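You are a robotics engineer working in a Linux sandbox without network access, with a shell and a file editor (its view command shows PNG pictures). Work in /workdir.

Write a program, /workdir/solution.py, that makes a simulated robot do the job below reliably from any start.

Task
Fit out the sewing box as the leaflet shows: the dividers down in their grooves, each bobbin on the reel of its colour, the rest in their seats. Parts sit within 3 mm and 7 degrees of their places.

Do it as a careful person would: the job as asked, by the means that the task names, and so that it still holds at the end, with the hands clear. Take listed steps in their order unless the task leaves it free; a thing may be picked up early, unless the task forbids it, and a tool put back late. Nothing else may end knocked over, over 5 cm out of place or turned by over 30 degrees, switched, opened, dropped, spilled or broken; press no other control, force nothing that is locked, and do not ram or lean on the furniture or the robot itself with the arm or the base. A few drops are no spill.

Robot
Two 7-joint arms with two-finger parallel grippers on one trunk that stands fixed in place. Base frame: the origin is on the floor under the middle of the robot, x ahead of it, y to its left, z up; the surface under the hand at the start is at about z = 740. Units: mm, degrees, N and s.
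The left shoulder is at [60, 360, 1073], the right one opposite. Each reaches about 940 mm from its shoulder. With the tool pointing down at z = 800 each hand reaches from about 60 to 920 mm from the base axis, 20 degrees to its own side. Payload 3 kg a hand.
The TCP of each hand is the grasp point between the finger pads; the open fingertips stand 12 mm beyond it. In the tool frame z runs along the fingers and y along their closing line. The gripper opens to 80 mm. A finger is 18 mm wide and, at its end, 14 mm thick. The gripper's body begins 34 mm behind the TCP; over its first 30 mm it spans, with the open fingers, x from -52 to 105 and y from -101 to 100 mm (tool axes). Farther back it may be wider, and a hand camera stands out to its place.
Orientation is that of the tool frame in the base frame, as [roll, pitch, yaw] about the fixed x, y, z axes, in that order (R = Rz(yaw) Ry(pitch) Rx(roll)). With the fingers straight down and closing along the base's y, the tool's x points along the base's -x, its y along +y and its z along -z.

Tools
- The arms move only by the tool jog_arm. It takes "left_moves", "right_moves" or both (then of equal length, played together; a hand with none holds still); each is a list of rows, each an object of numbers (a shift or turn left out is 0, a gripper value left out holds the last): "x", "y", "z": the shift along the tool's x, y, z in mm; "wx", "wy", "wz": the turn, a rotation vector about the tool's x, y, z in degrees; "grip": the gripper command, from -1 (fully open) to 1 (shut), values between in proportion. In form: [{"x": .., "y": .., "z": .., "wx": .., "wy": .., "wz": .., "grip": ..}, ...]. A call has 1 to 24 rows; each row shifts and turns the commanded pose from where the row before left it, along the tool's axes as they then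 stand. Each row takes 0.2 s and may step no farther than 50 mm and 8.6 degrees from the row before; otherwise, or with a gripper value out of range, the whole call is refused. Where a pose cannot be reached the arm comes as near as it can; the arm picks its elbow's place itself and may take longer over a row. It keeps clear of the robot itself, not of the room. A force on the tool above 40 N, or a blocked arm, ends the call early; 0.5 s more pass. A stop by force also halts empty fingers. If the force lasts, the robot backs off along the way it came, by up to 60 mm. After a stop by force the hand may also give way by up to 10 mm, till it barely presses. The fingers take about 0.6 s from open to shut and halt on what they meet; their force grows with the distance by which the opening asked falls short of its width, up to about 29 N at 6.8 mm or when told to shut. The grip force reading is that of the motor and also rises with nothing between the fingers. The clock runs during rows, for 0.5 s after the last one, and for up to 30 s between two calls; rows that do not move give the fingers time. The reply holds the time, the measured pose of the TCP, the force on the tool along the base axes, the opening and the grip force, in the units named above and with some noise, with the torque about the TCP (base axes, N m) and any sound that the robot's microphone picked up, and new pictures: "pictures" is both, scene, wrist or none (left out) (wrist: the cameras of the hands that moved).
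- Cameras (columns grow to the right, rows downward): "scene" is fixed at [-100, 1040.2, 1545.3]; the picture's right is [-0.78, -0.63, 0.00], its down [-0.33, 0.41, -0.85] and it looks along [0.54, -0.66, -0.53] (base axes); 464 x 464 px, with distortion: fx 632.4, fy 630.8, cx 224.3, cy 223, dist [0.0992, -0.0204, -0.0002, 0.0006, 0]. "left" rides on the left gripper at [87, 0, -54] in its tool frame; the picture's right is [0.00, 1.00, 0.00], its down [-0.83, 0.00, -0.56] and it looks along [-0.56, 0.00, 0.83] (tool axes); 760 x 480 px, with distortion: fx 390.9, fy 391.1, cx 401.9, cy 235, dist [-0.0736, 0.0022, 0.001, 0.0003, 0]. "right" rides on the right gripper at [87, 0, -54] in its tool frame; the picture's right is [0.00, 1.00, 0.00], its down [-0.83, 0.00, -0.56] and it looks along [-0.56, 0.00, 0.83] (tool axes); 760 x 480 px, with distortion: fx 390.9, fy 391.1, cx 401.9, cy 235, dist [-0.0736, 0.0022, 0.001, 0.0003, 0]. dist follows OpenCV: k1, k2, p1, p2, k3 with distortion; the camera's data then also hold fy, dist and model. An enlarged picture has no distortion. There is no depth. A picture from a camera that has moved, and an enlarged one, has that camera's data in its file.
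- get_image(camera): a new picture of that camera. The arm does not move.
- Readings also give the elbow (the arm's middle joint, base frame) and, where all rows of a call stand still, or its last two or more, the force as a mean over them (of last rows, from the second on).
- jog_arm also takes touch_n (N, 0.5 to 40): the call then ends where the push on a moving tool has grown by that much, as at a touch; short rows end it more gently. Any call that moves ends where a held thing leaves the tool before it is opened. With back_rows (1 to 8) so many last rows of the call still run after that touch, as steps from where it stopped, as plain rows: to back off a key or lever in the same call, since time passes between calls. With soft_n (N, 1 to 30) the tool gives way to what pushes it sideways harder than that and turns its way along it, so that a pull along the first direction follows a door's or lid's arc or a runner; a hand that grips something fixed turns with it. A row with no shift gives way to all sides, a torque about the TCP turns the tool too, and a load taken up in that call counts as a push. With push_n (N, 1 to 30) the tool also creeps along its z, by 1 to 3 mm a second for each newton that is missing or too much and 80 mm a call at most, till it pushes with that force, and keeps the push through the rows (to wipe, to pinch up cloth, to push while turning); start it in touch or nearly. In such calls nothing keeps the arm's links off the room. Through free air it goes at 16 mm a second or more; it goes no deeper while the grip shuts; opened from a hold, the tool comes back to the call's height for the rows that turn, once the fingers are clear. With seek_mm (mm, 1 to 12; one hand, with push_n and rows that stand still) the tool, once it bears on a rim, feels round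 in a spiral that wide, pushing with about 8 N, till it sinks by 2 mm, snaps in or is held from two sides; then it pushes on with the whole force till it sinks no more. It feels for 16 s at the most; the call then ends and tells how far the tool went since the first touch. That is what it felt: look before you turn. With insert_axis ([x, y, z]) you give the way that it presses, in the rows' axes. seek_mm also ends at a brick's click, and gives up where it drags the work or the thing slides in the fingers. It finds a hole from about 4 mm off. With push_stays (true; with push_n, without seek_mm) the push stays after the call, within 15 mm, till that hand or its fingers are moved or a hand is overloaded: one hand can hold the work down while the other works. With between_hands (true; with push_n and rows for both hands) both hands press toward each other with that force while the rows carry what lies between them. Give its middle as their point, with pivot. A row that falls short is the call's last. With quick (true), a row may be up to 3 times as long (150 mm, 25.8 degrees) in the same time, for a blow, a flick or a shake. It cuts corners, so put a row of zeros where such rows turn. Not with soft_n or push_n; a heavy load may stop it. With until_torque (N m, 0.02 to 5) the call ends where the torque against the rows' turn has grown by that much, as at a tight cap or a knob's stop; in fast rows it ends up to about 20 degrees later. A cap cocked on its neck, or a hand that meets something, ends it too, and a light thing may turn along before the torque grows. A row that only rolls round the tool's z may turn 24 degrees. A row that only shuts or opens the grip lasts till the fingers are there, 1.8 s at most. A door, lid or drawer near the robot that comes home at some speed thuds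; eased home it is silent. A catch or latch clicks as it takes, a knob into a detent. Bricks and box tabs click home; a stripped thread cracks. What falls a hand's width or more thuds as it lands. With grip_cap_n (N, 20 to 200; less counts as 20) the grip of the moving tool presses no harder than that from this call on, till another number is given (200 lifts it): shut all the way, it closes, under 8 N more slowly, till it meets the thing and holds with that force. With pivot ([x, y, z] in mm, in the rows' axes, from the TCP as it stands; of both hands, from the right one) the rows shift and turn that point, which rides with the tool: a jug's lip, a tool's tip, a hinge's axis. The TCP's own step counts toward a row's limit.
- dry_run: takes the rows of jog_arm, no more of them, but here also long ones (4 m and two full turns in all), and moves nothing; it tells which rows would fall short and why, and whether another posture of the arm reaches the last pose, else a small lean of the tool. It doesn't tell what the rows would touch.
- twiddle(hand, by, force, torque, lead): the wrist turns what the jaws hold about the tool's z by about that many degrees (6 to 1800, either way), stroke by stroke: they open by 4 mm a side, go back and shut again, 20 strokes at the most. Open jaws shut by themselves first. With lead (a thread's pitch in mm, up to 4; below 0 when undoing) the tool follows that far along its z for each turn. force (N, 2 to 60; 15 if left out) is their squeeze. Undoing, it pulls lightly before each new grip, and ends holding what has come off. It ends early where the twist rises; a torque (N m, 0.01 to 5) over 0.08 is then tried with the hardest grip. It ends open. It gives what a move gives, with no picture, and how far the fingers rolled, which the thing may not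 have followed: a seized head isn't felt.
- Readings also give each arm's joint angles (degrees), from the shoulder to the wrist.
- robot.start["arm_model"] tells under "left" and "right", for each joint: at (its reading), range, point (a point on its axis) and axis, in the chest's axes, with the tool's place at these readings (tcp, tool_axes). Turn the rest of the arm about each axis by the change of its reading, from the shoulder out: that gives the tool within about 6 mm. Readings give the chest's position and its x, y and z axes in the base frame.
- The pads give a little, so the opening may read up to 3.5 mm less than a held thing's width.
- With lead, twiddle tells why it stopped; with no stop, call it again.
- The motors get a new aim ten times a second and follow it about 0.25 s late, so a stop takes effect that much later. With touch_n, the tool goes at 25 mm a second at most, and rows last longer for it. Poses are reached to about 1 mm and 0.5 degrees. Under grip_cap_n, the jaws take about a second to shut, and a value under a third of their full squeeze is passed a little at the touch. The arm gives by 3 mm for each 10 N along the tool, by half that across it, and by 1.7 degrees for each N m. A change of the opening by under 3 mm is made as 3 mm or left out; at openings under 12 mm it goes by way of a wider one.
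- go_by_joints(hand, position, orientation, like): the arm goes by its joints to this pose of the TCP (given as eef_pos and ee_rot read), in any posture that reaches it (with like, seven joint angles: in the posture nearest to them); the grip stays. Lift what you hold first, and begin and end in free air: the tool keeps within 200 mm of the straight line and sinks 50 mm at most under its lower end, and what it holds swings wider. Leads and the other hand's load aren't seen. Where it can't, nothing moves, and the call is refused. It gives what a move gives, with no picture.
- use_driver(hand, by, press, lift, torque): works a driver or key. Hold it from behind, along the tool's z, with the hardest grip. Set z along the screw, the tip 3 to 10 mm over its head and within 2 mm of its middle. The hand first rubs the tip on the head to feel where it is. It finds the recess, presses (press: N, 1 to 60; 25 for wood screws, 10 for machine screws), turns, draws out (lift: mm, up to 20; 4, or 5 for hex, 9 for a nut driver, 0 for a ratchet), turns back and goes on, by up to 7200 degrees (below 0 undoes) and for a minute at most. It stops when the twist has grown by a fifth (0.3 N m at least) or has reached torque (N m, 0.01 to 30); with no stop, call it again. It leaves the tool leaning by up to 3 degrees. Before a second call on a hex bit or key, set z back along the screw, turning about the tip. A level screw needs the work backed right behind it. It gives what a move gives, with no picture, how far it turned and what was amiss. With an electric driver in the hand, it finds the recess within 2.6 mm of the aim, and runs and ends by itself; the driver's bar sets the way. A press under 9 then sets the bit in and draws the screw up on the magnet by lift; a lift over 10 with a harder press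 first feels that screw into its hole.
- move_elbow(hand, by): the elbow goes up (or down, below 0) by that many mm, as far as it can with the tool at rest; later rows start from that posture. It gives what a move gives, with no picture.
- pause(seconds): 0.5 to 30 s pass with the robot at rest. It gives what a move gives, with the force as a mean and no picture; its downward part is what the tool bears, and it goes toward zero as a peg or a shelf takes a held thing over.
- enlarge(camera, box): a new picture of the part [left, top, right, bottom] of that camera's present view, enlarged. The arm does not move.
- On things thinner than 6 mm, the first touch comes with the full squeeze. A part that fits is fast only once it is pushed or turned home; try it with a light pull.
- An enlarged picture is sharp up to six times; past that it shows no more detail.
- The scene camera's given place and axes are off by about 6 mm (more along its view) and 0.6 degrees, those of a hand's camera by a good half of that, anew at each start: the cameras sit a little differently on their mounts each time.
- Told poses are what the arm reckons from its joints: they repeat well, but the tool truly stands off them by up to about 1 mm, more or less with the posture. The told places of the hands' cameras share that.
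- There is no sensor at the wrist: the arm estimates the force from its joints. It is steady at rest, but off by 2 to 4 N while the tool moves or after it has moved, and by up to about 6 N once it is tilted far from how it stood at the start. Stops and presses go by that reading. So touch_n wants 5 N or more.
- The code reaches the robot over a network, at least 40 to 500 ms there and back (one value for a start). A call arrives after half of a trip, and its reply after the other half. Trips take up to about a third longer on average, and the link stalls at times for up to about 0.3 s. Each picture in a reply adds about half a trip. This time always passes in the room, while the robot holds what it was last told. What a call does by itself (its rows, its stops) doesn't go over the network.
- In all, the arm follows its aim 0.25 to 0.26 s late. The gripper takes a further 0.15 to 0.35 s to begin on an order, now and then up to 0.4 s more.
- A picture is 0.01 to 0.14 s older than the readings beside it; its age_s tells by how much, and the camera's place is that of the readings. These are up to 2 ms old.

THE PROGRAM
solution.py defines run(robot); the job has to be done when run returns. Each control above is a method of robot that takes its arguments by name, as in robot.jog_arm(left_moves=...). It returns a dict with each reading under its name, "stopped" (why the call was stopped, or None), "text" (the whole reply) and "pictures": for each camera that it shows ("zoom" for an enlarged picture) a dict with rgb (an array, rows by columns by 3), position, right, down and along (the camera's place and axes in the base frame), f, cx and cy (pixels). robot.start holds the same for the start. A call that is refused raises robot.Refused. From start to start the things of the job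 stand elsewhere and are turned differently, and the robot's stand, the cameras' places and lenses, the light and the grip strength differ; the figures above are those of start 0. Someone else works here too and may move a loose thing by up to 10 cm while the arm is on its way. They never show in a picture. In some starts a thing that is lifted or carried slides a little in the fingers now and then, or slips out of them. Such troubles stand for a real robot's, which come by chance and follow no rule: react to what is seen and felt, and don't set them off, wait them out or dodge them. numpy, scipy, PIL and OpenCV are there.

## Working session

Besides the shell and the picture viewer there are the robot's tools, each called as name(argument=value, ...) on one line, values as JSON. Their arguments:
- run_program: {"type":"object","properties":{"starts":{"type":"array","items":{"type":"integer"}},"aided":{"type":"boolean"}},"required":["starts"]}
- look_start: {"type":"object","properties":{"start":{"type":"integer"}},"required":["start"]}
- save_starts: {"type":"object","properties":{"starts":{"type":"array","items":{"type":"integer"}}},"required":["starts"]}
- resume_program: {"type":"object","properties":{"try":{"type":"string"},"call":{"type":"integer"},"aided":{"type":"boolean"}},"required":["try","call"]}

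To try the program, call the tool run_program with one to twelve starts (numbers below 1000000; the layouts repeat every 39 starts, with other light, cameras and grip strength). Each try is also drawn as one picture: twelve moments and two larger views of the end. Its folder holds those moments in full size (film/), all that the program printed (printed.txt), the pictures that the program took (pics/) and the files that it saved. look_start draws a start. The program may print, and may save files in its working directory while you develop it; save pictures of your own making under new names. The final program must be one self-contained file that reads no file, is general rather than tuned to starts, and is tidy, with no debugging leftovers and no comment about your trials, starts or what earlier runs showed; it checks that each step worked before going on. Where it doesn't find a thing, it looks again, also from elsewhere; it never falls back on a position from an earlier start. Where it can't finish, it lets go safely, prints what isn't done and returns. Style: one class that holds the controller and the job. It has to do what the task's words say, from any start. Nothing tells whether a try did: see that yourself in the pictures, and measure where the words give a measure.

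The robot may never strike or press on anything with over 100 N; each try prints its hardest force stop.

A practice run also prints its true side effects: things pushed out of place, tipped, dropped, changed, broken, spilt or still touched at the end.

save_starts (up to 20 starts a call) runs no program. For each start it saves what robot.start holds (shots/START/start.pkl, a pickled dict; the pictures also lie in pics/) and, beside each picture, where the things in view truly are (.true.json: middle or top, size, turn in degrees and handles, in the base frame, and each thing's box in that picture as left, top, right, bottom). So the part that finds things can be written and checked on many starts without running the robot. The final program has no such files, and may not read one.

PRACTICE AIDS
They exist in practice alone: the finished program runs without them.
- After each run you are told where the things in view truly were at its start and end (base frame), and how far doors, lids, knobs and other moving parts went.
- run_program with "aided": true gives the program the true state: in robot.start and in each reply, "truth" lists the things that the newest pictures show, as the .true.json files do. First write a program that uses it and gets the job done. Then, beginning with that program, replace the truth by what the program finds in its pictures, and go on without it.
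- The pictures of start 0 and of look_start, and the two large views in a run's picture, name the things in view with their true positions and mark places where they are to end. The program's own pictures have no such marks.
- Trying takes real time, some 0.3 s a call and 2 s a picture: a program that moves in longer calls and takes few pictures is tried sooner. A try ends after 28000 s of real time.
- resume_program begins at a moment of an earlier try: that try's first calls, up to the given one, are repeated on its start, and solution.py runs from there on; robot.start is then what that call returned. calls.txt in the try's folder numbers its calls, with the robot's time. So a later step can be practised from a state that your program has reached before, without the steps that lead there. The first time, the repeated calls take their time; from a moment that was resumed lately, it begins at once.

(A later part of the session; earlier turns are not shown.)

```bash
cd /workdir; cat src/c_move.py
```

```text
    # ---------------------------------------------------------------- moving

    def measured(self, hand):
        """The hand's pose as read, with its yaw counted on from the aim."""
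        tool = Rotation.from_euler("xyz", self.read[hand + "_ee_rot"], degrees=True).as_matrix()
        angles = self.angles(tool @ DOWN)
        angles[0] += 360 * round((self.aim[hand][3] - angles[0]) / 360)
        return np.r_[self.read[hand + "_eef_pos"], angles]

    def load(self, hand):
        """The hold on a part, if it is this hand's."""
        return self.held if self.held and self.held.hand == hand else None

    def held_frame(self):
        return self.tool(self.measured(self.held.hand)) @ self.held.grasp

    @staticmethod
    def raised(pose, by):
        return pose + np.r_[0, 0, by, 0, 0, 0]

    @staticmethod
    def between(start, end, pace=45):
        """The poses after the start on a straight way to the end, one for each row."""
        change = end - start
        count = max(np.linalg.norm(change[:3]) / pace, np.abs(change[3:]).sum() / 8.4)
        return list(np.linspace(start, end, int(count) + 2)[1:])

    def jog(self, hand, poses, opening=None, look=False, pressing=False, **options):
        """Run through the poses. Returns whether the hand got to the last one."""
        while poses:
            batch, poses = poses[:24], poses[24:]
            rows = []
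            for start, end in zip([self.aim[hand]] + batch, batch):
                step = np.linalg.inv(self.tool(start)) @ self.tool(end)
                turn = Rotation.from_matrix(step[:3, :3]).as_rotvec(degrees=True)
                rows.append(dict(zip(("x", "y", "z", "wx", "wy", "wz"), np.r_[step[:3, 3], turn].tolist())))
            if opening is not None:
                rows[0]["grip"] = float(np.clip(1 - opening / 40, -1, 1))
            if look and not poses:
                options["pictures"] = "wrist"
            self.read.update(self.robot.jog_arm(**{hand + "_moves": rows}, **options))
            self.aim[hand] = batch[-1]
            error = self.measured(hand) - self.aim[hand]
            arrived = not self.read["stopped"] and np.abs(error).max() < 8
            if not (arrived and pressing):
                self.aim[hand] = self.aim[hand] + error * (0.25 if arrived and np.abs(error).max() < 1.5 else 1)
            if self.load(hand) and self.read[hand + "_width"] < max(self.held.width - 7, 0.6):
                self.held.part.frame = self.frame(np.r_[self.aim[hand][:2], TABLE - 50])
                self.held = None
                raise RuntimeError("it slipped out of the fingers")
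            if not arrived:
                return False
        return True

    def go(self, hand, *legs, **options):
        """Go through free air, with a short halt after each leg: a pose or a list of poses."""
        poses = [self.aim[hand]]
        for leg in legs:
            for pose in np.atleast_2d(leg):
                poses += self.between(poses[-1], pose)
            poses.append(poses[-1])
        if not self.jog(hand, poses[1:], **options):
            self.mishaps[hand].append(poses[-1])
            raise RuntimeError(f"the {hand} hand did not get through: {self.read['stopped'] or 'it fell short'}")

    def feel(self, hand, pose, pace, force):
        """Go toward the pose until the hand meets something. Returns whether it did."""
        return not self.jog(hand, self.between(self.aim[hand], pose, pace), touch_n=force)

    def travel(self, hand, goal, **options):
        """Rise, cross over everything and come down at the goal; an idle hand waits aside."""
        other = "left" if hand == "right" else "right"
        in_the_way = not self.load(other) and np.abs(self.aim[other] - PARK[other]).max() > 20
        if in_the_way and np.any(goal != PARK[hand]):
            self.travel(other, np.array(PARK[other], float))
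        start = self.aim[hand]
        legs = []
        if np.linalg.norm((goal - start)[:2]) > 15 or np.abs(goal - start)[3:].max() > 6:
            load = self.load(hand)
            hanging = 12
            if load:
                lowest = min(self.carry(self.tool(pose) @ load.grasp, load.part.hull)[:, 2].min() - pose[2]
                             for pose in (start, goal))
                hanging = max(hanging, (3 if load.part.round else 10) - lowest)
            obstacles = self.obstacles(load and load.part)
            for z in TABLE + PIN_TOP + hanging + np.arange(12, 300, 20):
                ends = [self.raised(pose, max(z - pose[2], 0)) for pose in (start, goal)]
                legs = [ends[0], [self.drawn_in(hand, pose) for pose in self.between(*ends, 35)] + ends[1:]]
                if all(self.clearance(pose, 80, obstacles) > 12 for pose in legs[1]):
                    break
        self.go(hand, *legs, goal, **options)

    def untwist(self):
        """Bring an arm that has worked itself into an odd posture back to a plain one, aside."""
        for hand in SHOULDER:
            if abs(self.read[hand + "_joint angles"][2]) > 60:
                with suppress(RuntimeError):
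                    self.travel(hand, np.array(PARK[hand], float))
                high = self.raised(self.aim[hand], PARK[hand][2] - self.aim[hand][2])
                self.jog(hand, self.between(self.aim[hand], high))
                self.read.update(self.robot.go_by_joints(
                    hand=hand, position=PARK[hand][:3], orientation=(180, 0, 180),
                    like=self.robot.start[hand + "_joint angles"]))
                self.aim[hand] = np.array(PARK[hand], float)
                self.aim[hand] = self.measured(hand)

    def level_pose(self, hand, pose):
        """The nearest pose in easy reach that has the fingers straight down."""
        return self.drawn_in(hand, pose * (1, 1, 1, 1, 0, 0))

    def drawn_in(self, hand, pose):
        """The pose, moved toward the shoulder until it is in easy reach."""
        inward = (SHOULDER[hand] - pose[:3]) * [1, 1, 0]
        while self.spare_reach(hand, pose) < 12:
            pose = pose + np.r_[3 * inward / np.linalg.norm(inward), 0, 0, 0]
        return pose

    def look(self, hand, pose, **options):
        self.travel(hand, pose, look=True, **options)
        return self.make_view(hand, self.read["pictures"][hand])

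    def look_at(self, hand, target, distance, slant=25, turn=0):
        """A view of the target from the shoulder's side, more slanted where the reach is short."""
        yaw = self.heading(target - SHOULDER[hand]) + turn
        ahead = np.degrees(np.arccos(self.mount[hand][2, 2]))
        for slant in (slant, slant + 10, slant + 20):
            pose = self.view_pose(hand, target, distance, yaw, ahead - slant)
            if self.spare_reach(hand, pose) > -60:
                break
        pose = self.drawn_in(hand, pose)
        obstacles = self.obstacles()
        while self.clearance(pose, 80, obstacles) < 25 and pose[2] < TABLE + 400:
            pose = self.raised(pose, 20)
        return self.look(hand, pose, opening=None if self.load(hand) else 80)

    def view_pose(self, hand, target, distance, yaw, pitch):
        """The pose that has the target so far straight ahead of the hand's camera."""
        pose = np.array([0, 0, 0, yaw, pitch, 0], float)
        pose[:3] = target - self.carry(self.tool(pose) @ self.mount[hand], UP * distance)
        return pose

    def grip(self, hand, opening):
        self.jog(hand, [self.aim[hand]], opening=opening, pressing=True)
        return self.read[hand + "_width"]

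    # ---------------------------------------------------------------- planning

    def wrist(self, hand, pose):
        """Where the centre of the arm's wrist is at the pose."""
        along = self.tool(pose)[:3, 2]
        arm = pose[:3] - 207 * along - SHOULDER[hand]
        across = arm - along * (arm @ along)
        return SHOULDER[hand] + arm - 88 * across / np.linalg.norm(across)

    def spare_reach(self, hand, pose):
        return LONGEST_STRETCH - np.linalg.norm(self.wrist(hand, pose) - SHOULDER[hand])

    def yaws(self, hand, point, step, along=None):
        """The yaws that the wrist can turn to at the point, in steps from the box's direction
        or from another."""
        first = self.heading((self.box if along is None else along)[:, 0])
        low, high = self.heading(point - SHOULDER[hand]) + TWIST[hand]
        return first + step * np.arange(np.ceil((low - first) / step), (high - first) / step)

    def obstacles(self, without=None, near=None):
        """Points on all that the hand has to keep clear of."""
        clouds = [self.clutter]
        clouds += [self.carry(part.frame, part.hull) for part in self.parts
                   if part.frame is not None and part is not without]
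        if self.box is not None:
            fittings = [self.ring(x, y, radius - less, top)
                        for x, y, radius, top in HOLDERS.values() for less in (0, 3)]
            fittings += [self.ring(x, PIN_Y, PIN_RADIUS, PIN_TOP - z, 6)
                         for x in PIN_X.values() for z in range(0, 50, 12)]
            for half, z in product((BOX_OUTER, BOX_INNER), (BOX_TOP, 26, 14)):
                corners = np.c_[np.array([(1, 1), (-1, 1), (-1, -1), (1, -1)]) * half, np.full(4, z)]
                fittings += map(np.linspace, corners, np.roll(corners, 1, 0), (40, 70, 40, 70))
            clouds.append(self.carry(self.box, np.vstack(fittings)))
        cloud = np.vstack(clouds)
        return cloud if near is None else cloud[np.linalg.norm(cloud[:, :2] - near[:2], axis=1) < 320]

    def clearance(self, pose, opening, obstacles):
        """The least gap between the hand and the obstacles or the table; below 0 they overlap.
        With two openings, all counts that the fingers sweep between them."""
        tool = self.tool(pose)
        x, y, z = ((obstacles - pose[:3]) @ tool[:3, :3]).T
        fingers = np.add(FINGER_BLOCKS, [0, 0, np.min(opening) / 2, np.max(opening) / 2, 0])
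        x0, x1, y0, y1, bottom = np.vstack([HAND_BLOCKS, fingers]).T[..., None]
        inner = np.where(y0, y0, -y1)
        out = np.array([np.maximum(x0 - x, x - x1), np.maximum(inner - abs(y), abs(y) - y1), z - bottom])
        gaps = np.linalg.norm(np.maximum(out, 0), axis=0) + np.minimum(out.max(axis=0), 0)
        rise = tool[2, :3]
        lowest = pose[2] + np.minimum(x0 * rise[0], x1 * rise[0]) - y1 * abs(rise[1]) + bottom * rise[2]
        return min(gaps.min(initial=99), 3 * (lowest.min() - TABLE))

    def leeway(self, hand, pose, opening, obstacles):
        """The hand's clearance at the pose. It counts for less where the arm can barely reach
        the pose and rise from it, where the wrist comes near something or the arm near the
        trunk, and where something has gone wrong for this hand before."""
        spare = min(self.spare_reach(hand, pose), self.spare_reach(hand, self.raised(pose, 90)))
        if spare <= 0:
            return -np.inf
        wrist = self.wrist(hand, pose)
        wrist_room = np.linalg.norm(obstacles - wrist, axis=1).min(initial=wrist[2] - TABLE)
        trunk_room = np.linalg.norm(np.linspace(SHOULDER[hand], pose[:3], 20)[:, :2], axis=1).min()
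        mishaps = sum(1 if abs(pose[3] - other[3]) < 25 else 0.4 for other in self.mishaps[hand]
                      if np.linalg.norm((pose - other)[:2]) < 30)
        return min(self.clearance(pose, opening, obstacles), 1 + spare / 3, (wrist_room - 65) / 10,
                   (trunk_room - 220) / 5, 2 / mishaps if mishaps else np.inf)

    def pose_for(self, part, grasp, target, yaw):
        """The pose near the yaw that brings the part, lying in the tool as the grasp says, to
        the target. A round part may be turned any way about its axis, a divider end for end."""
        if part.round:
            axis = DOWN @ grasp[:3, 2]
            angles = np.r_[yaw, np.degrees([-np.arcsin(axis[0]), np.arctan2(axis[1], axis[2])])]
            return np.r_[target[:3, 3] - self.carry(self.tool(np.r_[0, 0, 0, angles]), grasp[:3, 3]), angles]
        wanted = self.tool(np.array([0, 0, 0, yaw, 0, 0]))
        tool = max((target @ self.frame(0, (flip, 0, 0)) @ np.linalg.inv(grasp) for flip in (0, 180)),
                   key=lambda tool: np.sum(tool[:3, :3] * wanted[:3, :3] * [1, 1, 9]))
        own, pitch, _ = self.angles(tool[:3, :3] @ DOWN)
        return np.r_[tool[:3, 3], own + 360 * round((yaw - own) / 360), pitch, 0]

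    def plan(self, hand, part, grasp, target, opening, enough, step=5):
        """The best pose in reach for the part at the target, and its clearance."""
        obstacles = self.obstacles(part, near=target[:3, 3])
        outward = self.heading(target[:3, 3] - SHOULDER[hand])
        best = (-np.inf, -np.inf, None)
        for yaw in self.yaws(hand, target[:3, 3], *((step,) if part.round else (180, target))):
            pose = self.pose_for(part, grasp, target, yaw)
            gap = self.leeway(hand, pose, opening, obstacles)
            merit = min(gap, enough) - abs(yaw - outward) / 200
            if merit > best[0] and abs(pose[3] - yaw) < 45:
                best = (merit, gap, pose)
        return best[1:]

    @staticmethod
    def headroom(pitch):
        """How high over the ground the TCP has to stay for the fingertips to keep off it."""
        return 2.5 + FINGERTIP * np.cos(np.radians(pitch)) + 9 * abs(np.sin(np.radians(pitch)))

    def plain_grasp(self, part, pitch=0):
        """The grasp from above on a part that stands; a short divider is held off its middle."""
        lift = max(part.hold, self.headroom(pitch))
        aside = 5 * (pitch > 40) if part.round else 0 if part.long else -20
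        return np.linalg.inv(self.tool(np.array([aside, 0, lift, 0, pitch, 0])))

    def end_grasp(self, part):
        """The grasp by its edges on the end of a divider that lies flat."""
        along = min(part.length / 2 - 11, 95)
        return np.linalg.inv(self.tool(np.array([along, -11, DIVIDER_HEIGHT / 2, 0, 0, 90])))

    def opening_for(self, part, grasp):
        if part.round:
            return 14 + part.width + 2 * abs(grasp[1, 3])
        return 14 + np.ptp(self.carry(grasp, part.hull)[:, 1])

    def plan_standing(self, part):
        """The hand, pose and grasp for a part that stands: upright if it can be, and by a hand
        that can also seat it if there is one. Where the hand has no room right over a round
        part, it stays to one side, and one finger sweeps the part in."""
        best = (-np.inf, None)
        ways = product((0, 1, -1), (0, 10, 20, 30, 38, 46)) if part.round else [(0, 0)]
        for (side, pitch), hand in product(ways, SHOULDER):
            cost = pitch / 10 + 4 * abs(side) + np.linalg.norm(part.frame[:3, 3] - SHOULDER[hand]) / 2000
            if 5 - cost <= best[0]:
                continue
            centred = self.plain_grasp(part, pitch)
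            grasp = self.frame((0, side * (64 - part.width) / 2, 0)) @ centred
            openings = (part.width, self.opening_for(part, grasp))
            gap, pose = self.plan(hand, part, grasp, part.frame, openings, 7, 10)
            if gap > 0 and min(gap, 5) - cost > best[0]:
                direct = self.plan(hand, part, centred, self.box @ part.seat, part.width + 5, 4, 10)[0] > 0.5
                merit = min(gap, 5) - cost - 1.5 * (not direct)
                if merit > best[0] and (direct or part.round):
                    best = (merit, (hand, pose, grasp))
        return best[1]

    def plan_flat(self, part, frame):
        """The right hand's hold on the end of a divider that lies flat on the table."""
        gap, pose = self.plan("right", part, self.end_grasp(part), frame, DIVIDER_HEIGHT + 14, 7)
        return ("right", pose, self.end_grasp(part)) if gap > 0 else None

    def plan_passing(self, part):
        """The left hand's hold on a divider that the right hand holds up."""
        return "left", self.pose_for(part, self.plain_grasp(part), part.frame, 0), self.plain_grasp(part)

    def round_rescues(self, part, hand):
        """Poses that lift a fallen round part, each with its cost and the width between the pads,
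        before and after they shut. Those by its sides cost least from which it can be stood up
        at once; then come those by its ends, and last those aslant, where the pads turn it."""
        hull, height = self.carry(part.frame, part.hull), 2 * part.middle[2]
        frames = [part.frame] + [self.turned(part, part.frame, (180, 0, 0))] * part.either_way
        for frame, yaw in product(frames, self.yaws(hand, part.frame[:3, 3], 10)):
            level = self.frame(0, (yaw, 0, 0))[:3, :3]
            ahead, aside, up = frame[:3, 2] @ level
            sidewise, endwise = abs(aside) < 0.35, abs(aside) > 0.93
            width = max(np.ptp(hull @ level[:, 1]), part.width * sidewise)
            if width > 68 or not sidewise and frame is not part.frame:
                continue
            shut = width - 2 if sidewise or endwise else min(height, part.width) - 2
            anchor = self.carry(frame, UP * max(height / 2, min(part.hold, height - 9) * sidewise))
            axis = self.carry(frame, np.arange(1, height)[:, None] * UP)
            pads = 3 + part.width / 2 if endwise else 8
            for pitch, forward, back in product(range(-40, 41, 10), (0, 6, -6, 11, -11), (0, 8, 13, 18)):
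                axes = self.frame(0, (yaw, pitch, 0))[:3, :3]
                point = anchor + axes @ (forward, 0, back)
                point[2] = max(point[2], hull[:, 2].min() + self.headroom(pitch), hull[:, 2].max() - 26)
                on_pads = ((axis - point) @ axes)[:, ::2] + (0, 2)
                within = np.linalg.norm(on_pads, 2 if endwise else np.inf, axis=1) < pads
                if within.sum() > 1 and (endwise or abs(forward) < 8):
                    righted = pitch + np.degrees(np.arctan2(-ahead, up)) + 360 * (up < -0.9 and ahead > 0)
                    awkward = 4 * abs(aside) + abs(righted - np.clip(righted, -20, 55)) / 14
                    cost = (awkward if sidewise else 7 if endwise else 11) + abs(pitch) / 30
                    yield cost + (abs(forward) + back) / 7, np.r_[point, yaw, pitch, 0], width, shut

    def divider_rescues(self, part, hand):
        """Poses that lift a fallen divider, by its faces or its edges, with cost and widths."""
        frame, middle = part.frame, self.carry(part.frame, part.middle)
        for yaw, along in product(self.yaws(hand, middle, 180, frame),
                                  np.arange(15 - part.length / 2, part.length / 2 - 14, 8)):
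            sense = np.sign(np.cos(np.radians(yaw - self.heading(frame[:, 0]))))
            angles = yaw, -sense * np.degrees(np.arcsin(frame[2, 0])), 0
            axes = self.frame(0, angles)[:3, :3]
            across, rise = np.abs(frame[:3, 2] @ axes[:, 1:]) * DIVIDER_HEIGHT / 2
            point = middle + along * frame[:3, 0]
            if across > 7.5:
                tip = np.maximum(point + (11 - rise) * axes[:, 2], (0, -np.inf, TABLE + 13))
                yield abs(along) / 50 + rise / 4, np.r_[tip, angles], 2 * across + 2, 2 * across
            for higher in (0, 6) * bool(rise > 7.5):
                tip = point + (rise - 2 + higher) * axes[:, 2]
                yield abs(along) / 50 + (across + higher) / 4, np.r_[tip, angles], 2 * across + 4, part.width

    def best_option(self, part, options, shifts):
        """Of options (cost, hand, pose, opening), the one that has most room for its cost, at
        the pose shifted in each of these ways. Returns hand, pose and opening, or None."""
        obstacles = self.obstacles(part, near=part.frame[:3, 3] if part.round else None)
        close = obstacles[np.linalg.norm((obstacles - self.carry(part.frame, part.middle))[:, :2], axis=1) < 40]
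        best = (-np.inf, None)
        for cost, hand, pose, opening in sorted(options, key=lambda option: option[0]):
            needed = max(0, best[0] + cost)
            if needed >= 5:
                break
            poses = [pose + np.r_[shift, 0, 0, 0] for shift in shifts]
            if all(self.clearance(shifted, opening, close) > needed for shifted in poses):
                gap = min(5, *(self.leeway(hand, shifted, opening, obstacles) for shifted in poses))
                if gap > needed:
                    best = (gap - cost, (hand, pose, np.max(opening)))
        return best[1]

    def plan_rescue(self, part):
        """The hand, pose and opening of the best hold on a fallen part, or None."""
        rescues = self.round_rescues if part.round else self.divider_rescues
        options = []
        for hand in SHOULDER:
            for cost, pose, width, shut in rescues(part, hand):
                cost += np.linalg.norm(pose[:3] - SHOULDER[hand]) / 2000
                options += [(cost + (12 - slack) / 3, hand, pose, (shut, width + slack)) for slack in (12, 5)]
        return self.best_option(part, options, (UP, 20 * UP))

    def presses(self, part, hand):
        """Options that set the shut fingertips, or one of the open hand, on top of the part."""
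        points = self.carry(part.frame, part.hull - part.middle) - part.frame[:3, 3]
        middle = self.carry(part.frame, part.middle)
        offsets = np.vstack([self.ring(0, 0, radius, 0, 8) for radius in (2, 7, 13)])
        for yaw, pitch in product(self.yaws(hand, middle, 15), (0, 20, -20)):
            axes = self.frame(0, (yaw, pitch, 0))[:3, :3]
            for offset, side in product(offsets, (0, 1, -1)):
                local = (points - offset) @ axes
                under = local[np.all(np.abs(local[:, :2]) < (7, 5 if side else 12), axis=1), 2]
                if len(under) > 3:
                    tip = middle + offset + axes @ (0, 47 * side, under.max() + FINGERTIP)
                    cost = np.linalg.norm(offset) / 4 + abs(pitch) / 20 + abs(side) + abs(yaw) / 400
                    yield cost, hand, np.r_[tip, yaw, pitch, 0], 80 * abs(side)

    def plan_drag(self, part):
        """The hand, pose, opening and shift with which fingertips slide a part into the open, or None."""
        obstacles = self.obstacles(part)
        points = self.carry(part.frame, part.hull)
        nearest = KDTree(obstacles[obstacles[:, 2] > points[:, 2].min() + 3, :2])

        def room(shift):
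            gaps = [nearest.query((points + share * shift)[:, :2])[0] for share in np.linspace(0.1, 1, 10)]
            return np.mean(np.minimum(np.min(gaps, axis=1), 30)) - 50 * np.mean(np.less(gaps, 3))

        options = [option for hand in SHOULDER for option in self.presses(part, hand)]
        shifts = np.vstack([self.ring(0, 0, distance, 0, 24) for distance in (12, 25, 45)])
        for shift in sorted(shifts, key=room)[:-9:-1]:
            if plan := self.best_option(part, options, (shift - UP, shift / 2 - UP, -UP)):
                return *plan, shift
        return None

    def resting_leans(self):
        """The hand's pitch and roll in which to let go of the held part on the table, each with
        its cost: a round part upright, a divider flat or else so that it falls flat."""
        part, grasp = self.held.part, self.held.grasp
        if not part.round:
            return [(0, (np.degrees(np.arctan(grasp[2, 0] / grasp[0, 0])), 0 if self.held.width > 12 else 22))]
        axis = DOWN @ grasp[:3, 2]
        upright = np.degrees(np.arctan2(-axis[0], axis[2])) * (abs(axis[1]) < 0.7)
        goals = upright + np.arange(-360, 361, 180 if part.either_way else 360)
        return [(0.375 * abs(goal - pitch), (pitch, 0)) for goal in goals if -120 <= goal <= 240
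                for pitch in np.clip(goal, -20, (72, 64, 56, 48))]

    def resting_pose(self, spot, yaw):
        """The pose of this yaw that leaves the held part on the spot, best leaned and least dropped."""
        options = []
        for cost, lean in self.resting_leans():
            points = self.carry(self.tool(np.r_[0, 0, 0, yaw, lean]) @ self.held.grasp, self.held.part.hull)
            pose = np.r_[spot - np.r_[points.mean(axis=0)[:2], points[:, 2].min()], yaw, lean]
            drop = max(0, 0.5 - self.over_table(pose))
            options.append((cost + drop, self.raised(pose, drop)))
        return min(options, key=lambda option: option[0])[1]

    def over_table(self, pose):
        """How far the hand that holds the part could sink from the pose before it meets the table."""
        return self.clearance(pose, self.held.width + 8, np.zeros((0, 3))) / 3

    def plan_rest(self):
        """The pose in which to let go of the held part on a bare spot, and its frame then."""
        part, hand, grasp = self.held.part, self.held.hand, self.held.grasp
        obstacles = self.obstacles(part)
        nearest = KDTree(obstacles[:, :2])
        cells = self.map_cells(TABLE)[::8, ::8][self.room[::8, ::8] > 45]
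        cells = cells[nearest.query(cells[:, :2])[0] > 50]
        cells = cells[np.linalg.norm((cells - SHOULDER[hand])[:, :2], axis=1) > 300]
        detour = np.linalg.norm(cells - self.aim[hand][:3], axis=1)
        detour += 0.5 * np.linalg.norm(cells - self.box[:3, 3], axis=1)
        takers = ("left",) if part.round else ("left", "right")
        for cell in cells[np.argsort(detour)]:
            if any(self.spare_reach(taker, np.r_[cell + 15 * UP, 0, 0, 0]) < 40 for taker in takers):
                continue
            for yaw in sorted(self.yaws(hand, cell, 15), key=lambda yaw: abs(yaw - self.aim[hand][3])):
                pose = self.resting_pose(cell, yaw)
                frame, outward = self.tool(pose) @ grasp, (cell - SHOULDER[hand])[:2]
                points = self.carry(frame, part.hull)[:, :2]
                if (self.tool(pose)[:2, 2] @ outward < 0.6 * np.linalg.norm(outward)
                        and self.sample(self.room.T, (points - MAP_LOW) / MAP_STEP).min() > 15
                        and nearest.query(points)[0].min() > 22
                        and self.leeway(hand, self.raised(pose, 2), self.held.width + 10, obstacles) > 5
                        and (part.round or self.held.width < 12 or self.plan_flat(part, frame))):
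                    return pose, frame
        raise RuntimeError("there is no room to set it down")
```

```bash
cd /workdir; cat src/d_job.py
```

```text
    # ---------------------------------------------------------------- looking around

    def overview(self, shift=0):
        """Views from both hands that cover the table."""
        spots = {"left": ((490, 150, 20), (530, 450, 20), (780, 450, 30), (780, 150, 30)),
                 "right": ((520, -280, 20), (490, -40, 20), (780, -40, 30), (780, -280, 30))}
        views = []
        for hand in spots:
            for x, y, slant in spots[hand]:
                target = np.array([x - shift, y + shift, TABLE])
                views.append(self.look(hand, self.view_pose(hand, target, 420, 0, 34 - slant), opening=80))
        return views

    def look_round(self, spot, distance, hand=None):
        """Views of the spot from three sides, by the nearer hand if none is given."""
        hand = hand or min(SHOULDER, key=lambda hand: np.linalg.norm(SHOULDER[hand] - spot))
        turns = (70, 0, -70) if hand == "left" else (-70, 0, 70)
        return [self.look_at(hand, np.r_[spot[:2], TABLE + 10], distance, 25, turn) for turn in turns]

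    def survey(self):
        """Find the box, learn from it how the cameras sit, and then find all parts."""
        for shift in (0, 50, -50):
            views = self.overview(shift)
            self.box = self.find_box(views)
            if self.box is not None:
                break
        else:
            raise RuntimeError("the box was not found")
        self.map_table(views)
        for hand, turns in (("right", (-50, 50, 0)), ("left", (0, 85, -90))):
            close = [self.look_at(hand, self.box[:3, 3], 310, 30, turn) for turn in turns]
            self.find_pads(close)
            self.box, _ = self.align(close, self.box_edges, self.box, (10, 10, 0.3, 0, 0, 3), (12, 8, 5, 3, 2),
                                     calibrate=True)
        self.map_table(views)
        self.find_parts(views)
        if any(part.frame is None for part in self.parts):
            self.find_parts(views + self.overview(-30))
        for part in self.parts:
            part.known = part.frame is not None
        self.map_rack(views)

    def find_parts(self, views):
        """Find all parts as they stand on the table, the big ones first."""
        self.find_dividers([part for part in self.parts if not part.round], views)
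        for part in sorted(self.parts, key=lambda part: -part.middle[2]):
            if part.round:
                agreement, frame = self.find_round(part, self.cleared_for(part, views))
                part.frame = frame if agreement > 0.9 else None

    def search(self, part, views):
        """The part's frame in whatever stance the views show it, or None."""
        if not part.round:
            likeness, frame = self.find_fallen_divider(part, views)
            return frame if likeness > 0.45 else None
        views = self.cleared_for(part, views)
        agreement, frame = self.find_round(part, views)
        if agreement < 1.55:
            fallen = self.find_fallen_round(part, views)
            if fallen[0] > agreement + 0.1:
                agreement, frame = fallen
        return frame if agreement > 0.9 else None

    def find_again(self, part, attempt):
        """Look round the part's last place and, failing that, over the whole table, until the
        part is seen from near by. Returns whether it turns out to sit in its place."""
        self.find_box_again("left")
        searched_all = False
        for look in range(5):
            if part.frame is None and not searched_all:
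                part.frame, searched_all = self.search(part, self.overview(20 * (attempt % 3))), True
            if part.frame is None:
                break
            spot, part.frame = self.carry(part.frame, part.middle), None
            part.frame = self.search(part, self.look_round(spot, 340 if look == 0 else 250 if part.round else 300))
            seen_closely = look > 0 and part.frame is not None
            if seen_closely and np.linalg.norm((self.carry(part.frame, part.middle) - spot)[:2]) < 70:
                break
        else:
            part.frame = None
        seat = self.box @ part.seat
        if part.frame is None or np.linalg.norm((part.frame - seat)[:3, 3]) < 8:
            if self.sits(part, self.look_round(seat[:3, 3], 290)):
                return True
        if part.frame is None:
            raise RuntimeError("it was not found")
        return False

    def pinpoint(self, part, view):
        """The part's frame from a close view."""
        frame, edges_of = part.frame, self.part_edges(part)
        if part.round:
            likeness, frame = self.climb(part, frame, [view], (3, 3, 0, 0, 0, 0))
            frame, met = self.align([view], edges_of, frame, (2, 2, 0, 0, 0, 0), (4, 2))
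            if likeness > 0.45 and met > (0.6 if part.either_way else 0.4):
                return frame
        else:
            axes = self.frame(0, (self.heading(frame[:, 0]), 0, 0))[:3, :3]
            for aside, turn in product((0, 7, -7), (0, 4, -4)):
                start = self.nudged(frame, np.r_[0, aside, 0, 0, 0, turn], axes)
                fitted, met = self.align([view], edges_of, start, (5, 3, 0, 0, 0, 2), (12, 8, 4, 2), axes)
                if met > 0.65:
                    return fitted
        raise RuntimeError("it is not where it was")

    def check_box(self, views, frame=None):
        """Measure the box's place anew, starting from the frame or from where it was."""
        spread = (1, 1, 0, 0, 0, 0.3) if frame is None else (3, 3, 0, 0, 0, 1)
        frame, met = self.align(views, self.box_edges, self.box if frame is None else frame, spread, (8, 4, 2))
        if met > 0.25:
            self.box = frame
            for part in self.parts:
                if part.done:
                    part.frame = self.box @ part.seat
        return met > 0.25

    def find_box_again(self, hand):
        """Look round the box and find it afresh, for it may have been pushed."""
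        views = self.look_round(self.box[:3, 3], 360, hand)
        frame = self.find_box(views)
        if frame is not None and frame[:3, 0] @ self.box[:3, 0] < 0:
            frame = frame @ self.frame(0, (180, 0, 0))
        if not self.check_box(views, frame):
            raise RuntimeError("the box is not where it was")

    def check_held(self, view):
        """Measure how the held part lies in the tool."""
        part, frame = self.held.part, view.tool @ self.held.grasp
        if part.round:
            fitted, met = self.align([view], self.part_edges(part), frame, (1, 0.5, 0.5, 0.3, 0.5, 0), (6, 4, 2),
                                     view.tool[:3, :3])
            frame = fitted if met > 0.4 else frame
        else:
            frame = self.slide_to_marks(part, view, frame)
        self.held.grasp = np.linalg.inv(view.tool) @ frame

    def sits(self, part, views):
        """Whether the views show the part's outline and colours in its place."""
        seat = self.box @ part.seat
        frame, met = self.align(views, self.part_edges(part), seat, (1, 1, 0, 0, 0, 0), (4, 2))
        agreement = met + self.likeness(part, frame, views)
        return agreement > (0.45 if part.steel else 0.7) and np.linalg.norm(frame - seat) < 2.5

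    def in_box(self, part):
        return np.all(np.abs(self.carry(np.linalg.inv(self.box) @ part.frame, part.middle)[:2]) < BOX_OUTER)

    def on_top(self, part):
        """The seated parts that rest on this one."""
        return [other for other in self.parts if other.done and other.seat[2, 3] > part.seat[2, 3]
                and np.allclose(other.seat[:2, 3], part.seat[:2, 3])]

    def inspect(self):
        """Look the box over once more; what isn't seen in its place gets a closer look. A bobbin
        in its place shows that the reel under it is in place, too."""
        views = self.look_round(self.box[:3, 3], 340, "left")
        for part in self.parts[::-1]:
            if part.done and not self.on_top(part) and not self.sits(part, views):
                part.done = self.sits(part, self.look_round(part.frame[:3, 3], 290))

    # ---------------------------------------------------------------- handling

    def pick(self, part, planner):
        """Take the part after a close look, in the way that the planner gives. As something may
        hide it from there, every third try goes by where it has just been found again."""
        for _ in range(3):
            plan = planner(part)
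            if plan is None:
                raise RuntimeError("no hand can get at it")
            hand, pose, grasp = plan
            opening = self.opening_for(part, grasp)
            if part.tries % 3 == 0 and not self.held:
                break
            if part.round:
                view = self.look(hand, self.raised(pose, max(60, part.hold + 15)), opening=opening)
            else:
                back = np.r_[self.carry(self.tool(pose), (part.length / 2 - 60, 0, -120)), pose[3:]]
                view = self.look(hand, self.drawn_in(hand, back), opening=60)
            before, part.frame = part.frame, self.pinpoint(part, view)
            if np.linalg.norm(part.frame - before) < 4:
                break
        self.take(part, hand, self.pose_for(part, grasp, part.frame, pose[3]), opening)

    def take(self, part, hand, pose, opening, short=3):
        """Come down to the pose, shut the fingers on the part and lift it. If the other hand
        holds the part, that hand lets go and draws back. The way down may end so much short."""
        above = self.raised(pose, 45)
        self.travel(hand, above, opening=opening)
        near = self.raised(pose, 5)
        if not self.jog(hand, self.between(above, near, 5) + self.between(near, pose, 1.3) + [pose], touch_n=8):
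            self.feel(hand, pose, 1.3, 12)
        if self.measured(hand)[2] > pose[2] + short:
            raise RuntimeError("the fingers met something on the way down")
        width = self.grip(hand, 0)
        grasp = self.squared(part, np.linalg.inv(self.tool(self.measured(hand))) @ part.frame, width)
        if self.read["stopped"] or width < 0.6 or not -7 < width - np.ptp(self.carry(grasp, part.hull)[:, 1]) < 2:
            raise RuntimeError("the fingers did not get hold of it")
        giver, part.tries = self.held, 0
        self.held = SimpleNamespace(part=part, hand=hand, grasp=grasp, width=width, upright=False)
        if giver:
            self.grip(giver.hand, giver.width + 16)
            start = self.aim[giver.hand]
            self.go(giver.hand, np.r_[self.carry(self.tool(start), -120 * UP), start[3:]])
        self.go(hand, above)

    def squared(self, part, grasp, width):
        """The grasp after the pads have centred the part and turned it square to them. Which way
        a slanting part has turned shows in the width."""
        axis = grasp[:3, 2 if part.round or width > 12 else 1]
        nearer_height = abs(width + 2 - 2 * part.middle[2]) < abs(width + 2 - part.width)
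        sidewise = part.round and abs(axis[1]) < (0.35 if nearer_height else 0.93)
        square = axis * ((1, 0, 1) if sidewise else (0, 1, 0))
        turn = Rotation.align_vectors([square], [axis])[0].as_rotvec(degrees=True)
        grasp = self.nudged(grasp, np.r_[0, 0, 0, turn], pivot=np.linalg.inv(grasp)[:3, 3])
        grasp[1, 3] -= self.carry(grasp, part.middle)[1]
        return grasp

    def release(self, frame):
        """Let go of the held part where the frame is."""
        held, self.held = self.held, None
        held.part.frame = frame
        self.grip(held.hand, max(held.width + 7, 12))

    def set_down(self):
        """Put the held part on a bare spot of the table. The hand leans only above that spot."""
        part, hand = self.held.part, self.held.hand
        pose, frame = self.plan_rest()
        above = self.raised(pose, 110)
        self.travel(hand, self.level_pose(hand, above))
        self.go(hand, above, self.raised(pose, 25))
        self.feel(hand, self.raised(pose, max(-8, 1.5 - self.over_table(pose))), 1.5, 7)
        part.known = part.round and self.held.upright
        self.release(self.frame(np.r_[self.carry(frame, part.middle)[:2], TABLE]) if part.round else frame)
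        self.go(hand, above, self.level_pose(hand, above))

    def drag(self, hand, pose, opening, shift):
        """Press lightly on a part at the pose and slide it by the shift."""
        self.travel(hand, self.raised(pose, 30), opening=opening)
        self.feel(hand, self.raised(pose, -4), 1.5, 7)
        if self.aim[hand][2] > pose[2] + 5:
            raise RuntimeError("the fingers met something on the way down")
        self.jog(hand, [self.raised(self.aim[hand], -2)], pressing=True)
        self.feel(hand, self.aim[hand] + np.r_[shift, 0, 0, 0], 4, 15)
        self.go(hand, self.raised(self.measured(hand), 50))

    def take_out(self, part):
        """Lift a round part off its seat, after what rests on it, and stand it on the table."""
        for upper in self.on_top(part):
            self.take_out(upper)
        opening = part.width + 7
        for pitch, hand in product((0, 15, 30), SHOULDER):
            gap, pose = self.plan(hand, part, self.plain_grasp(part, pitch), part.frame, (part.width, opening), 4)
            if gap > 0:
                part.done = False
                self.take(part, hand, pose, opening)
                self.held.upright = True
                self.set_down()
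                return
        raise RuntimeError(f"the {part.name} is in the way")

    def loosen(self, part):
        """Slide a part that no hand can take toward the open. Where that can't be done or hasn't
        helped, the nearest seated part has to make room for a while."""
        def distance(other):
            return np.linalg.norm((other.frame[:3, 3] - self.carry(part.frame, part.middle))[:2])

        near = [other for other in self.parts if other.done and other.round and distance(other) < 60]
        hemmed_in = near and self.in_box(part)
        part.tries, part.drags = 0, part.drags + 1
        if (part.drags < 3 or not hemmed_in) and (plan := self.plan_drag(part)):
            self.drag(*plan)
        elif hemmed_in:
            part.drags = 0
            self.take_out(min(near, key=distance))
        else:
            raise RuntimeError("no hand can get at it")

    def pass_over(self, part):
        """Take a flat divider with the right hand, turn it upright and give it to the left."""
        self.pick(part, lambda part: self.plan_flat(part, part.frame))
        place = (self.frame(HANDOVER) @ np.linalg.inv(self.held.grasp))[:3, 3]
        self.travel("right", np.r_[place, 0, 0, 0])
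        self.go("right", np.r_[place, 0, 0, 90])
        part.frame = self.held_frame()
        self.pick(part, self.plan_passing)

    def fetch(self, part):
        """Get the part into a hand as it is to go into the box. A fallen part may first have to
        be righted, or laid where it can be taken; then no hand holds it yet."""
        middle = self.carry(part.frame, part.middle)
        flat = not part.round and middle[2] < TABLE + 5.5
        if flat:
            along = part.frame[:3, 0] * np.sign(np.cross(part.frame[:3, 0], part.frame[:3, 2])[2])
            lying = self.frame(np.r_[middle[:2], TABLE + 2], (self.heading(along), 0, -90))
            part.frame = lying @ self.frame(-part.middle)
        part.tries += 1
        standing = self.tilt(part.frame) < 6 and part.tries < 7 if part.round else self.tilt(part.frame) < 25
        if standing and self.plan_standing(part):
            self.pick(part, self.plan_standing)
            self.held.upright = True
        elif flat and self.plan_flat(part, part.frame):
            self.pass_over(part)
            self.held.upright = True
        elif part.tries < 3 and (plan := self.plan_rescue(part)):
            self.take(part, *plan, short=6)
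        else:
            self.loosen(part)

    def square_up(self):
        """Stand the held divider on the box's rim. That turns it level between the fingers and
        tells how low it hangs; if it has slid up or down, the fingers take hold anew."""
        part, hand = self.held.part, self.held.hand
        self.held.grasp[:3, :3] = np.rint(self.held.grasp[:3, :3])
        self.held.grasp[:, 3] = self.plain_grasp(part)[:, 3]
        options = []
        for side in (1, -1):
            across = side * np.abs(part.seat[:2, 1]) * np.add(BOX_OUTER, BOX_INNER) / 2
            rim = self.box @ self.frame(np.r_[across, BOX_TOP], self.angles(part.seat))
            gap, pose = self.plan(hand, part, self.held.grasp, rim, 12, 4)
            if gap > 0:
                options.append((min(gap, 8) - np.linalg.norm((pose - self.aim[hand])[:3]) / 500, pose))
        if not options:
            return
        pose = max(options, key=lambda option: option[0])[1]
        self.travel(hand, self.raised(pose, 30))
        if not self.feel(hand, self.raised(pose, -16), 2, 12):
            raise RuntimeError("it did not come to stand on the rim")
        if abs(self.measured(hand)[2] - pose[2]) > 2:
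            held, self.held = self.held, None
            self.grip(hand, 12)
            self.jog(hand, [pose, pose])
            self.held = held
            self.grip(hand, 0)
        self.held.grasp[2, 3] += self.measured(hand)[2] - pose[2]

    def line_up(self, pose, tolerance):
        """Go to the pose, and try again until the arm comes to rest near enough to it."""
        part, hand = self.held.part, self.held.hand
        lever = 0 if part.round else part.length / 2
        self.travel(hand, pose)
        for _ in range(6):
            error = self.measured(hand) - pose
            if np.linalg.norm(error[:2]) + lever * abs(np.radians(error[3])) < tolerance:
                break
            self.go(hand, self.raised(pose, 4), pose)

    def insert(self, depth):
        """Lower the held part from above its seat. Returns how high over it the part stops."""
        part, hand = self.held.part, self.held.hand
        mouth = self.aim[hand]
        if part.round:
            entered, near, beyond = (self.raised(mouth, -by) for by in (min(9, depth - 3), depth - 3, depth + 4))
            poses = self.between(mouth, entered, 1.5) + self.between(entered, near, 5)
            poses += self.between(near, beyond, 1.5)
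            if not self.jog(hand, poses, touch_n=7) and beyond[2] + 5.5 < self.aim[hand][2] < entered[2] + 1:
                self.feel(hand, beyond, 1.5, 10)
        else:
            self.work_in(hand, mouth)
            self.feel(hand, self.raised(mouth, -depth - 4), 2, 8)
        return (self.held_frame() - self.box @ part.seat)[2, 3]

    def work_in(self, hand, mouth):
        """Lower a divider with a small circling motion that sweeps a little lengthwise, so that
        each end finds its groove."""
        along, across = self.tool(mouth)[:3, :2].T
        poses = [self.raised(mouth, -2)]
        for row, share in enumerate(np.linspace(0, 1, 43)):
            angle, size = np.radians(60 * row), min(0.5 + 2 * share, 1, 3.5 - 3 * share)
            ahead = 0.6 * size * np.cos(angle) + 1.6 * np.sin(2 * np.pi * share)
            shift = ahead * along + 1.2 * size * np.sin(angle) * across
            poses.append(self.raised(mouth, -3 - 4.5 * share) + np.r_[shift, 0, 0, 0])
        self.jog(hand, poses + [self.raised(mouth, -8)], pressing=True)

    def press_home(self, part, hand):
        """Press on a divider with the shut fingertips. Returns whether it is right down."""
        pose = self.aim[hand].copy()
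        pose[2] = part.frame[2, 3] + DIVIDER_HEIGHT + FINGERTIP
        self.go(hand, self.raised(pose, 15))
        self.grip(hand, 0)
        self.feel(hand, self.raised(pose, -8), 1.5, 12)
        return self.measured(hand)[2] < pose[2] + 2

    def seat(self):
        """Bring the held part into its seat. Returns False if this hold will not do. A part that
        is well on its way in counts as in, for pulling it out again could lift the box."""
        part, hand = self.held.part, self.held.hand
        depth = part.entry - part.seat[2, 3] + 3
        if not part.round:
            self.look_over_seat(depth + 42)
        for attempt in range(2 if part.round else 5):
            if attempt % 2:
                self.find_box_again(hand)
            if not part.round:
                self.square_up()
            yaw = self.look_over_seat(depth + (11 if part.round else 42))
            if yaw is None:
                return False
            self.line_up(self.raised(self.pose_for(part, self.held.grasp, self.box @ part.seat, yaw), depth), 0.8)
            if abs(self.insert(depth)) < 0.4 * (depth - 3):
                return True
        return False

    def look_over_seat(self, height):
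        """Hold the part so high over its seat, and measure it and the box from there. Returns
        the yaw in which it can go in, or None."""
        part, hand = self.held.part, self.held.hand
        gap, pose = self.plan(hand, part, self.held.grasp, self.box @ part.seat, (part.width, part.width + 5), 4)
        if gap < 0:
            return None
        view = self.look(hand, self.raised(pose, height))
        self.check_held(view)
        if not self.check_box([view]):
            self.find_box_again(hand)
        return pose[3]

    def leave(self):
        """Let go of the part in its seat. Returns whether it is felt and seen to sit there."""
        part, hand = self.held.part, self.held.hand
        above = self.raised(self.aim[hand], 60)
        self.release(self.box @ part.seat)
        down = part.round or self.press_home(part, hand)
        view = self.look(hand, above, opening=None if part.round else 20)
        return down and (self.sits(part, [view]) or self.sits(part, self.look_round(part.frame[:3, 3], 290, hand)))

    # ---------------------------------------------------------------- the job

    def fit(self, part):
        """Work at one part until it is seen to sit in its place. Returns whether it does. Parts
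        that were taken out to get at it go back in before it."""
        earlier = self.parts[:[other.name for other in self.parts].index(part.name)]
        for attempt in range(24):
            try:
                if not self.held:
                    self.untwist()
                    if not part.known and self.find_again(part, attempt):
                        return True
                    part.known = False
                    if not self.in_box(part) and not self.fit_all(earlier):
                        return False
                    self.fetch(part)
                if self.held and self.held.upright and all(other.done for other in earlier) and self.seat():
                    if self.leave():
                        return True
                elif self.held:
                    self.set_down()
            except self.troubles as trouble:
                print(f"{part.name}: {trouble}")
                self.back_off()
        return False

    def fit_all(self, parts):
        """Fit in their order those of the parts that are not in yet. Returns whether all are."""
        for part in parts:
            part.done = part.done or self.fit(part)
            if not part.done:
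                return False
            part.frame = self.box @ part.seat
        return True

    def back_off(self):
        """Rise from wherever a hand has been stopped; empty fingers open a little first."""
        for hand in SHOULDER:
            with suppress(*self.troubles):
                if self.aim[hand][2] < TABLE + 140:
                    self.mishaps[hand].append(self.aim[hand])
                    if not self.load(hand):
                        self.grip(hand, max(self.read[hand + "_width"] + 6, 12))
                    self.jog(hand, self.between(self.aim[hand], self.raised(self.aim[hand], 70), 20))
                if self.aim[hand][4] > 48:
                    self.jog(hand, self.between(self.aim[hand], self.level_pose(hand, self.aim[hand])))

    def let_go(self):
        """Give up a part that is still held: on a bare spot, or else lowered until it touches."""
        for _ in range(2):
            if self.held:
                with suppress(*self.troubles):
                    self.set_down()
                self.back_off()
        if self.held:
            hand = self.held.hand
            with suppress(*self.troubles):
                self.feel(hand, self.raised(self.aim[hand], TABLE + FINGERTIP - self.aim[hand][2]), 3, 7)
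                self.release(self.held_frame())
            self.back_off()

    def run(self):
        try:
            self.survey()
            self.fit_all(self.parts)
            self.let_go()
            self.inspect()
        except self.troubles as trouble:
            print(trouble)
            self.back_off()
        missing = [part.name for part in self.parts if not part.done]
        print("Not done: " + ", ".join(missing) if missing else "The box is fitted out.")


def run(robot):
    SewingBoxJob(robot).run()
```

```bash
cd /workdir; cat dev/t51.py dev/mkset.py dev/par.sh dev/t38.py; nproc; free -g; ls runs | tail -30
```

```text
from off import *
import collections
cases=pickle.load(open('/workdir/dev/set.pkl','rb'));C=collections.Counter();res={}
a,n=int(sys.argv[1]),int(sys.argv[2])
for i,(run,name,ks,c,tilt) in list(enumerate(cases))[a::n]:
    if len(sys.argv)>4 and str(i) not in sys.argv[4:]: continue
    j,v=loadv(run,ks[0]);vs=[v]+[loadv(run,k,j)[1] for k in ks[1:]];p=j.P[name];p.frame=None
    if sum(j.visible(v,np.array([c]))[0] for v in vs)<2: continue
    f=j.search(p,vs);e=None if f is None else np.linalg.norm(j.carry(f,p.middle)-c)
    dt=None if f is None else min(abs(j.tilt(f)-tilt),abs(180-j.tilt(f)-tilt) if p.either_way else 999)
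    r='none' if f is None else 'ok' if e<3 and dt<12 else 'near' if e<20 else 'WRONG'
    inb=bool((abs(j.carry(np.linalg.inv(j.box),c)[:2])<(140,85)).all());C[inb,r]+=1;res[i]=r
    if r!='ok': print(i,run,name,ks[0],j.carry(np.linalg.inv(j.box),c).round(),tilt,r,*([round(e,1),round(j.tilt(f))] if f is not None else []),flush=True)
print(sorted(C.items()))
# collect recorded round-part searches (three views) with truth
import glob,pickle,re,os,numpy as np
out=[]
for d in sorted(glob.glob('/workdir/runs/03[5-8]_*')+glob.glob('/workdir/runs/04[1-9]_*')+glob.glob('/workdir/runs/05*')):
    if not os.path.exists(d+'/log.txt'): continue
    name=None;views=[];seen=[];stack=[]
    L=open(d+'/log.txt').read().split('\n')
    for i,l in enumerate(L):
        if '=====' in l: name=' '.join(l.split()[1:-1])
        if l.startswith('#'):
            k=int(l.split()[0][1:])
            if os.path.exists(f'{d}/v{k:03d}.pkl'): views.append(k)
        elif 'align' in l and views:
            if 'refine' in l and len(views)==3 and 'divider' not in name:
                key=name.split();t=None
                for k in views:
                    r=pickle.load(open(f'{d}/v{k:03d}.pkl','rb'))[2]
                    c=[t for t in r.get('truth') or [] if all(w in t['name'] for w in key)]
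                    if c: t=c[0]
                if t is not None:
                    tag=(name,tuple(np.round(np.array(t['centre'])/2)))
                    if seen.count(tag)<2: out.append((d.split('/')[-1],name,views,t['centre'],t['tilt']));seen.append(tag)
            views=[]
pickle.dump(out,open('/workdir/dev/set.pkl','wb'));print(len(out))
#!/bin/bash
OMP_NUM_THREADS=1 python3 $1 0 2 > /tmp/o1 2>&1 & OMP_NUM_THREADS=1 python3 $1 1 2 > /tmp/o2 2>&1; wait; cat /tmp/o1 /tmp/o2
from off import *
run=sys.argv[1];name=sys.argv[2];ims=[]
for a in sys.argv[3:]:
    ks=[int(a)+i for i in range(3)]
    j,v=loadv(run,ks[0]);vs=[v]+[loadv(run,k,j)[1] for k in ks[1:]];p=j.P[name]
    c=j.cleared_for(p,vs);r=j.find_round(p,c);f=j.find_fallen_round(p,c)
    for tag,(ag,fr) in(('stand',r),('fallen',f)):
        if fr is not None: print(a,tag,round(ag,2),'like',round(j.likeness(p,fr,c),2),j.carry(np.linalg.inv(j.box),j.carry(fr,p.middle)),round(j.tilt(fr)))
    spot=j.carry(j.box,eval(os.environ['AT'])) if (os:=__import__('os')).environ.get('AT') else j.carry(f[1],p.middle)
    for v,cv in zip(vs,c):
        u=j.project(v,spot[None])[0];e=epts(j,p,v,f[1]) if f[1] is not None else spot[None]
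        ims.append(over(j,v,e,280,centre=u,half=45));w=SimpleNamespace(**{**vars(v),'rgb':PAL[cv.labels]});ims.append(over(j,w,e,280,centre=u,half=45))
sheet(ims,6)
2
               total        used        free      shared  buff/cache   available
Mem:               3           0           3           0           0           3
Swap:              0           0           0
038_start664
038_start704
038_start744
038_start784
038_start825
038_start865
038_start906
038_start946
038_start986
039_start2004
040_start2044
040_start2045
040_start2046
040_start2048
040_start2062
040_start2063
040_start2066
040_start2086
040_start2103
040_start2104
040_start2111
040_start2118
041_start3
041_start36
042_start1
042_start11
042_start22
042_start29
042_start36
042_start6
```

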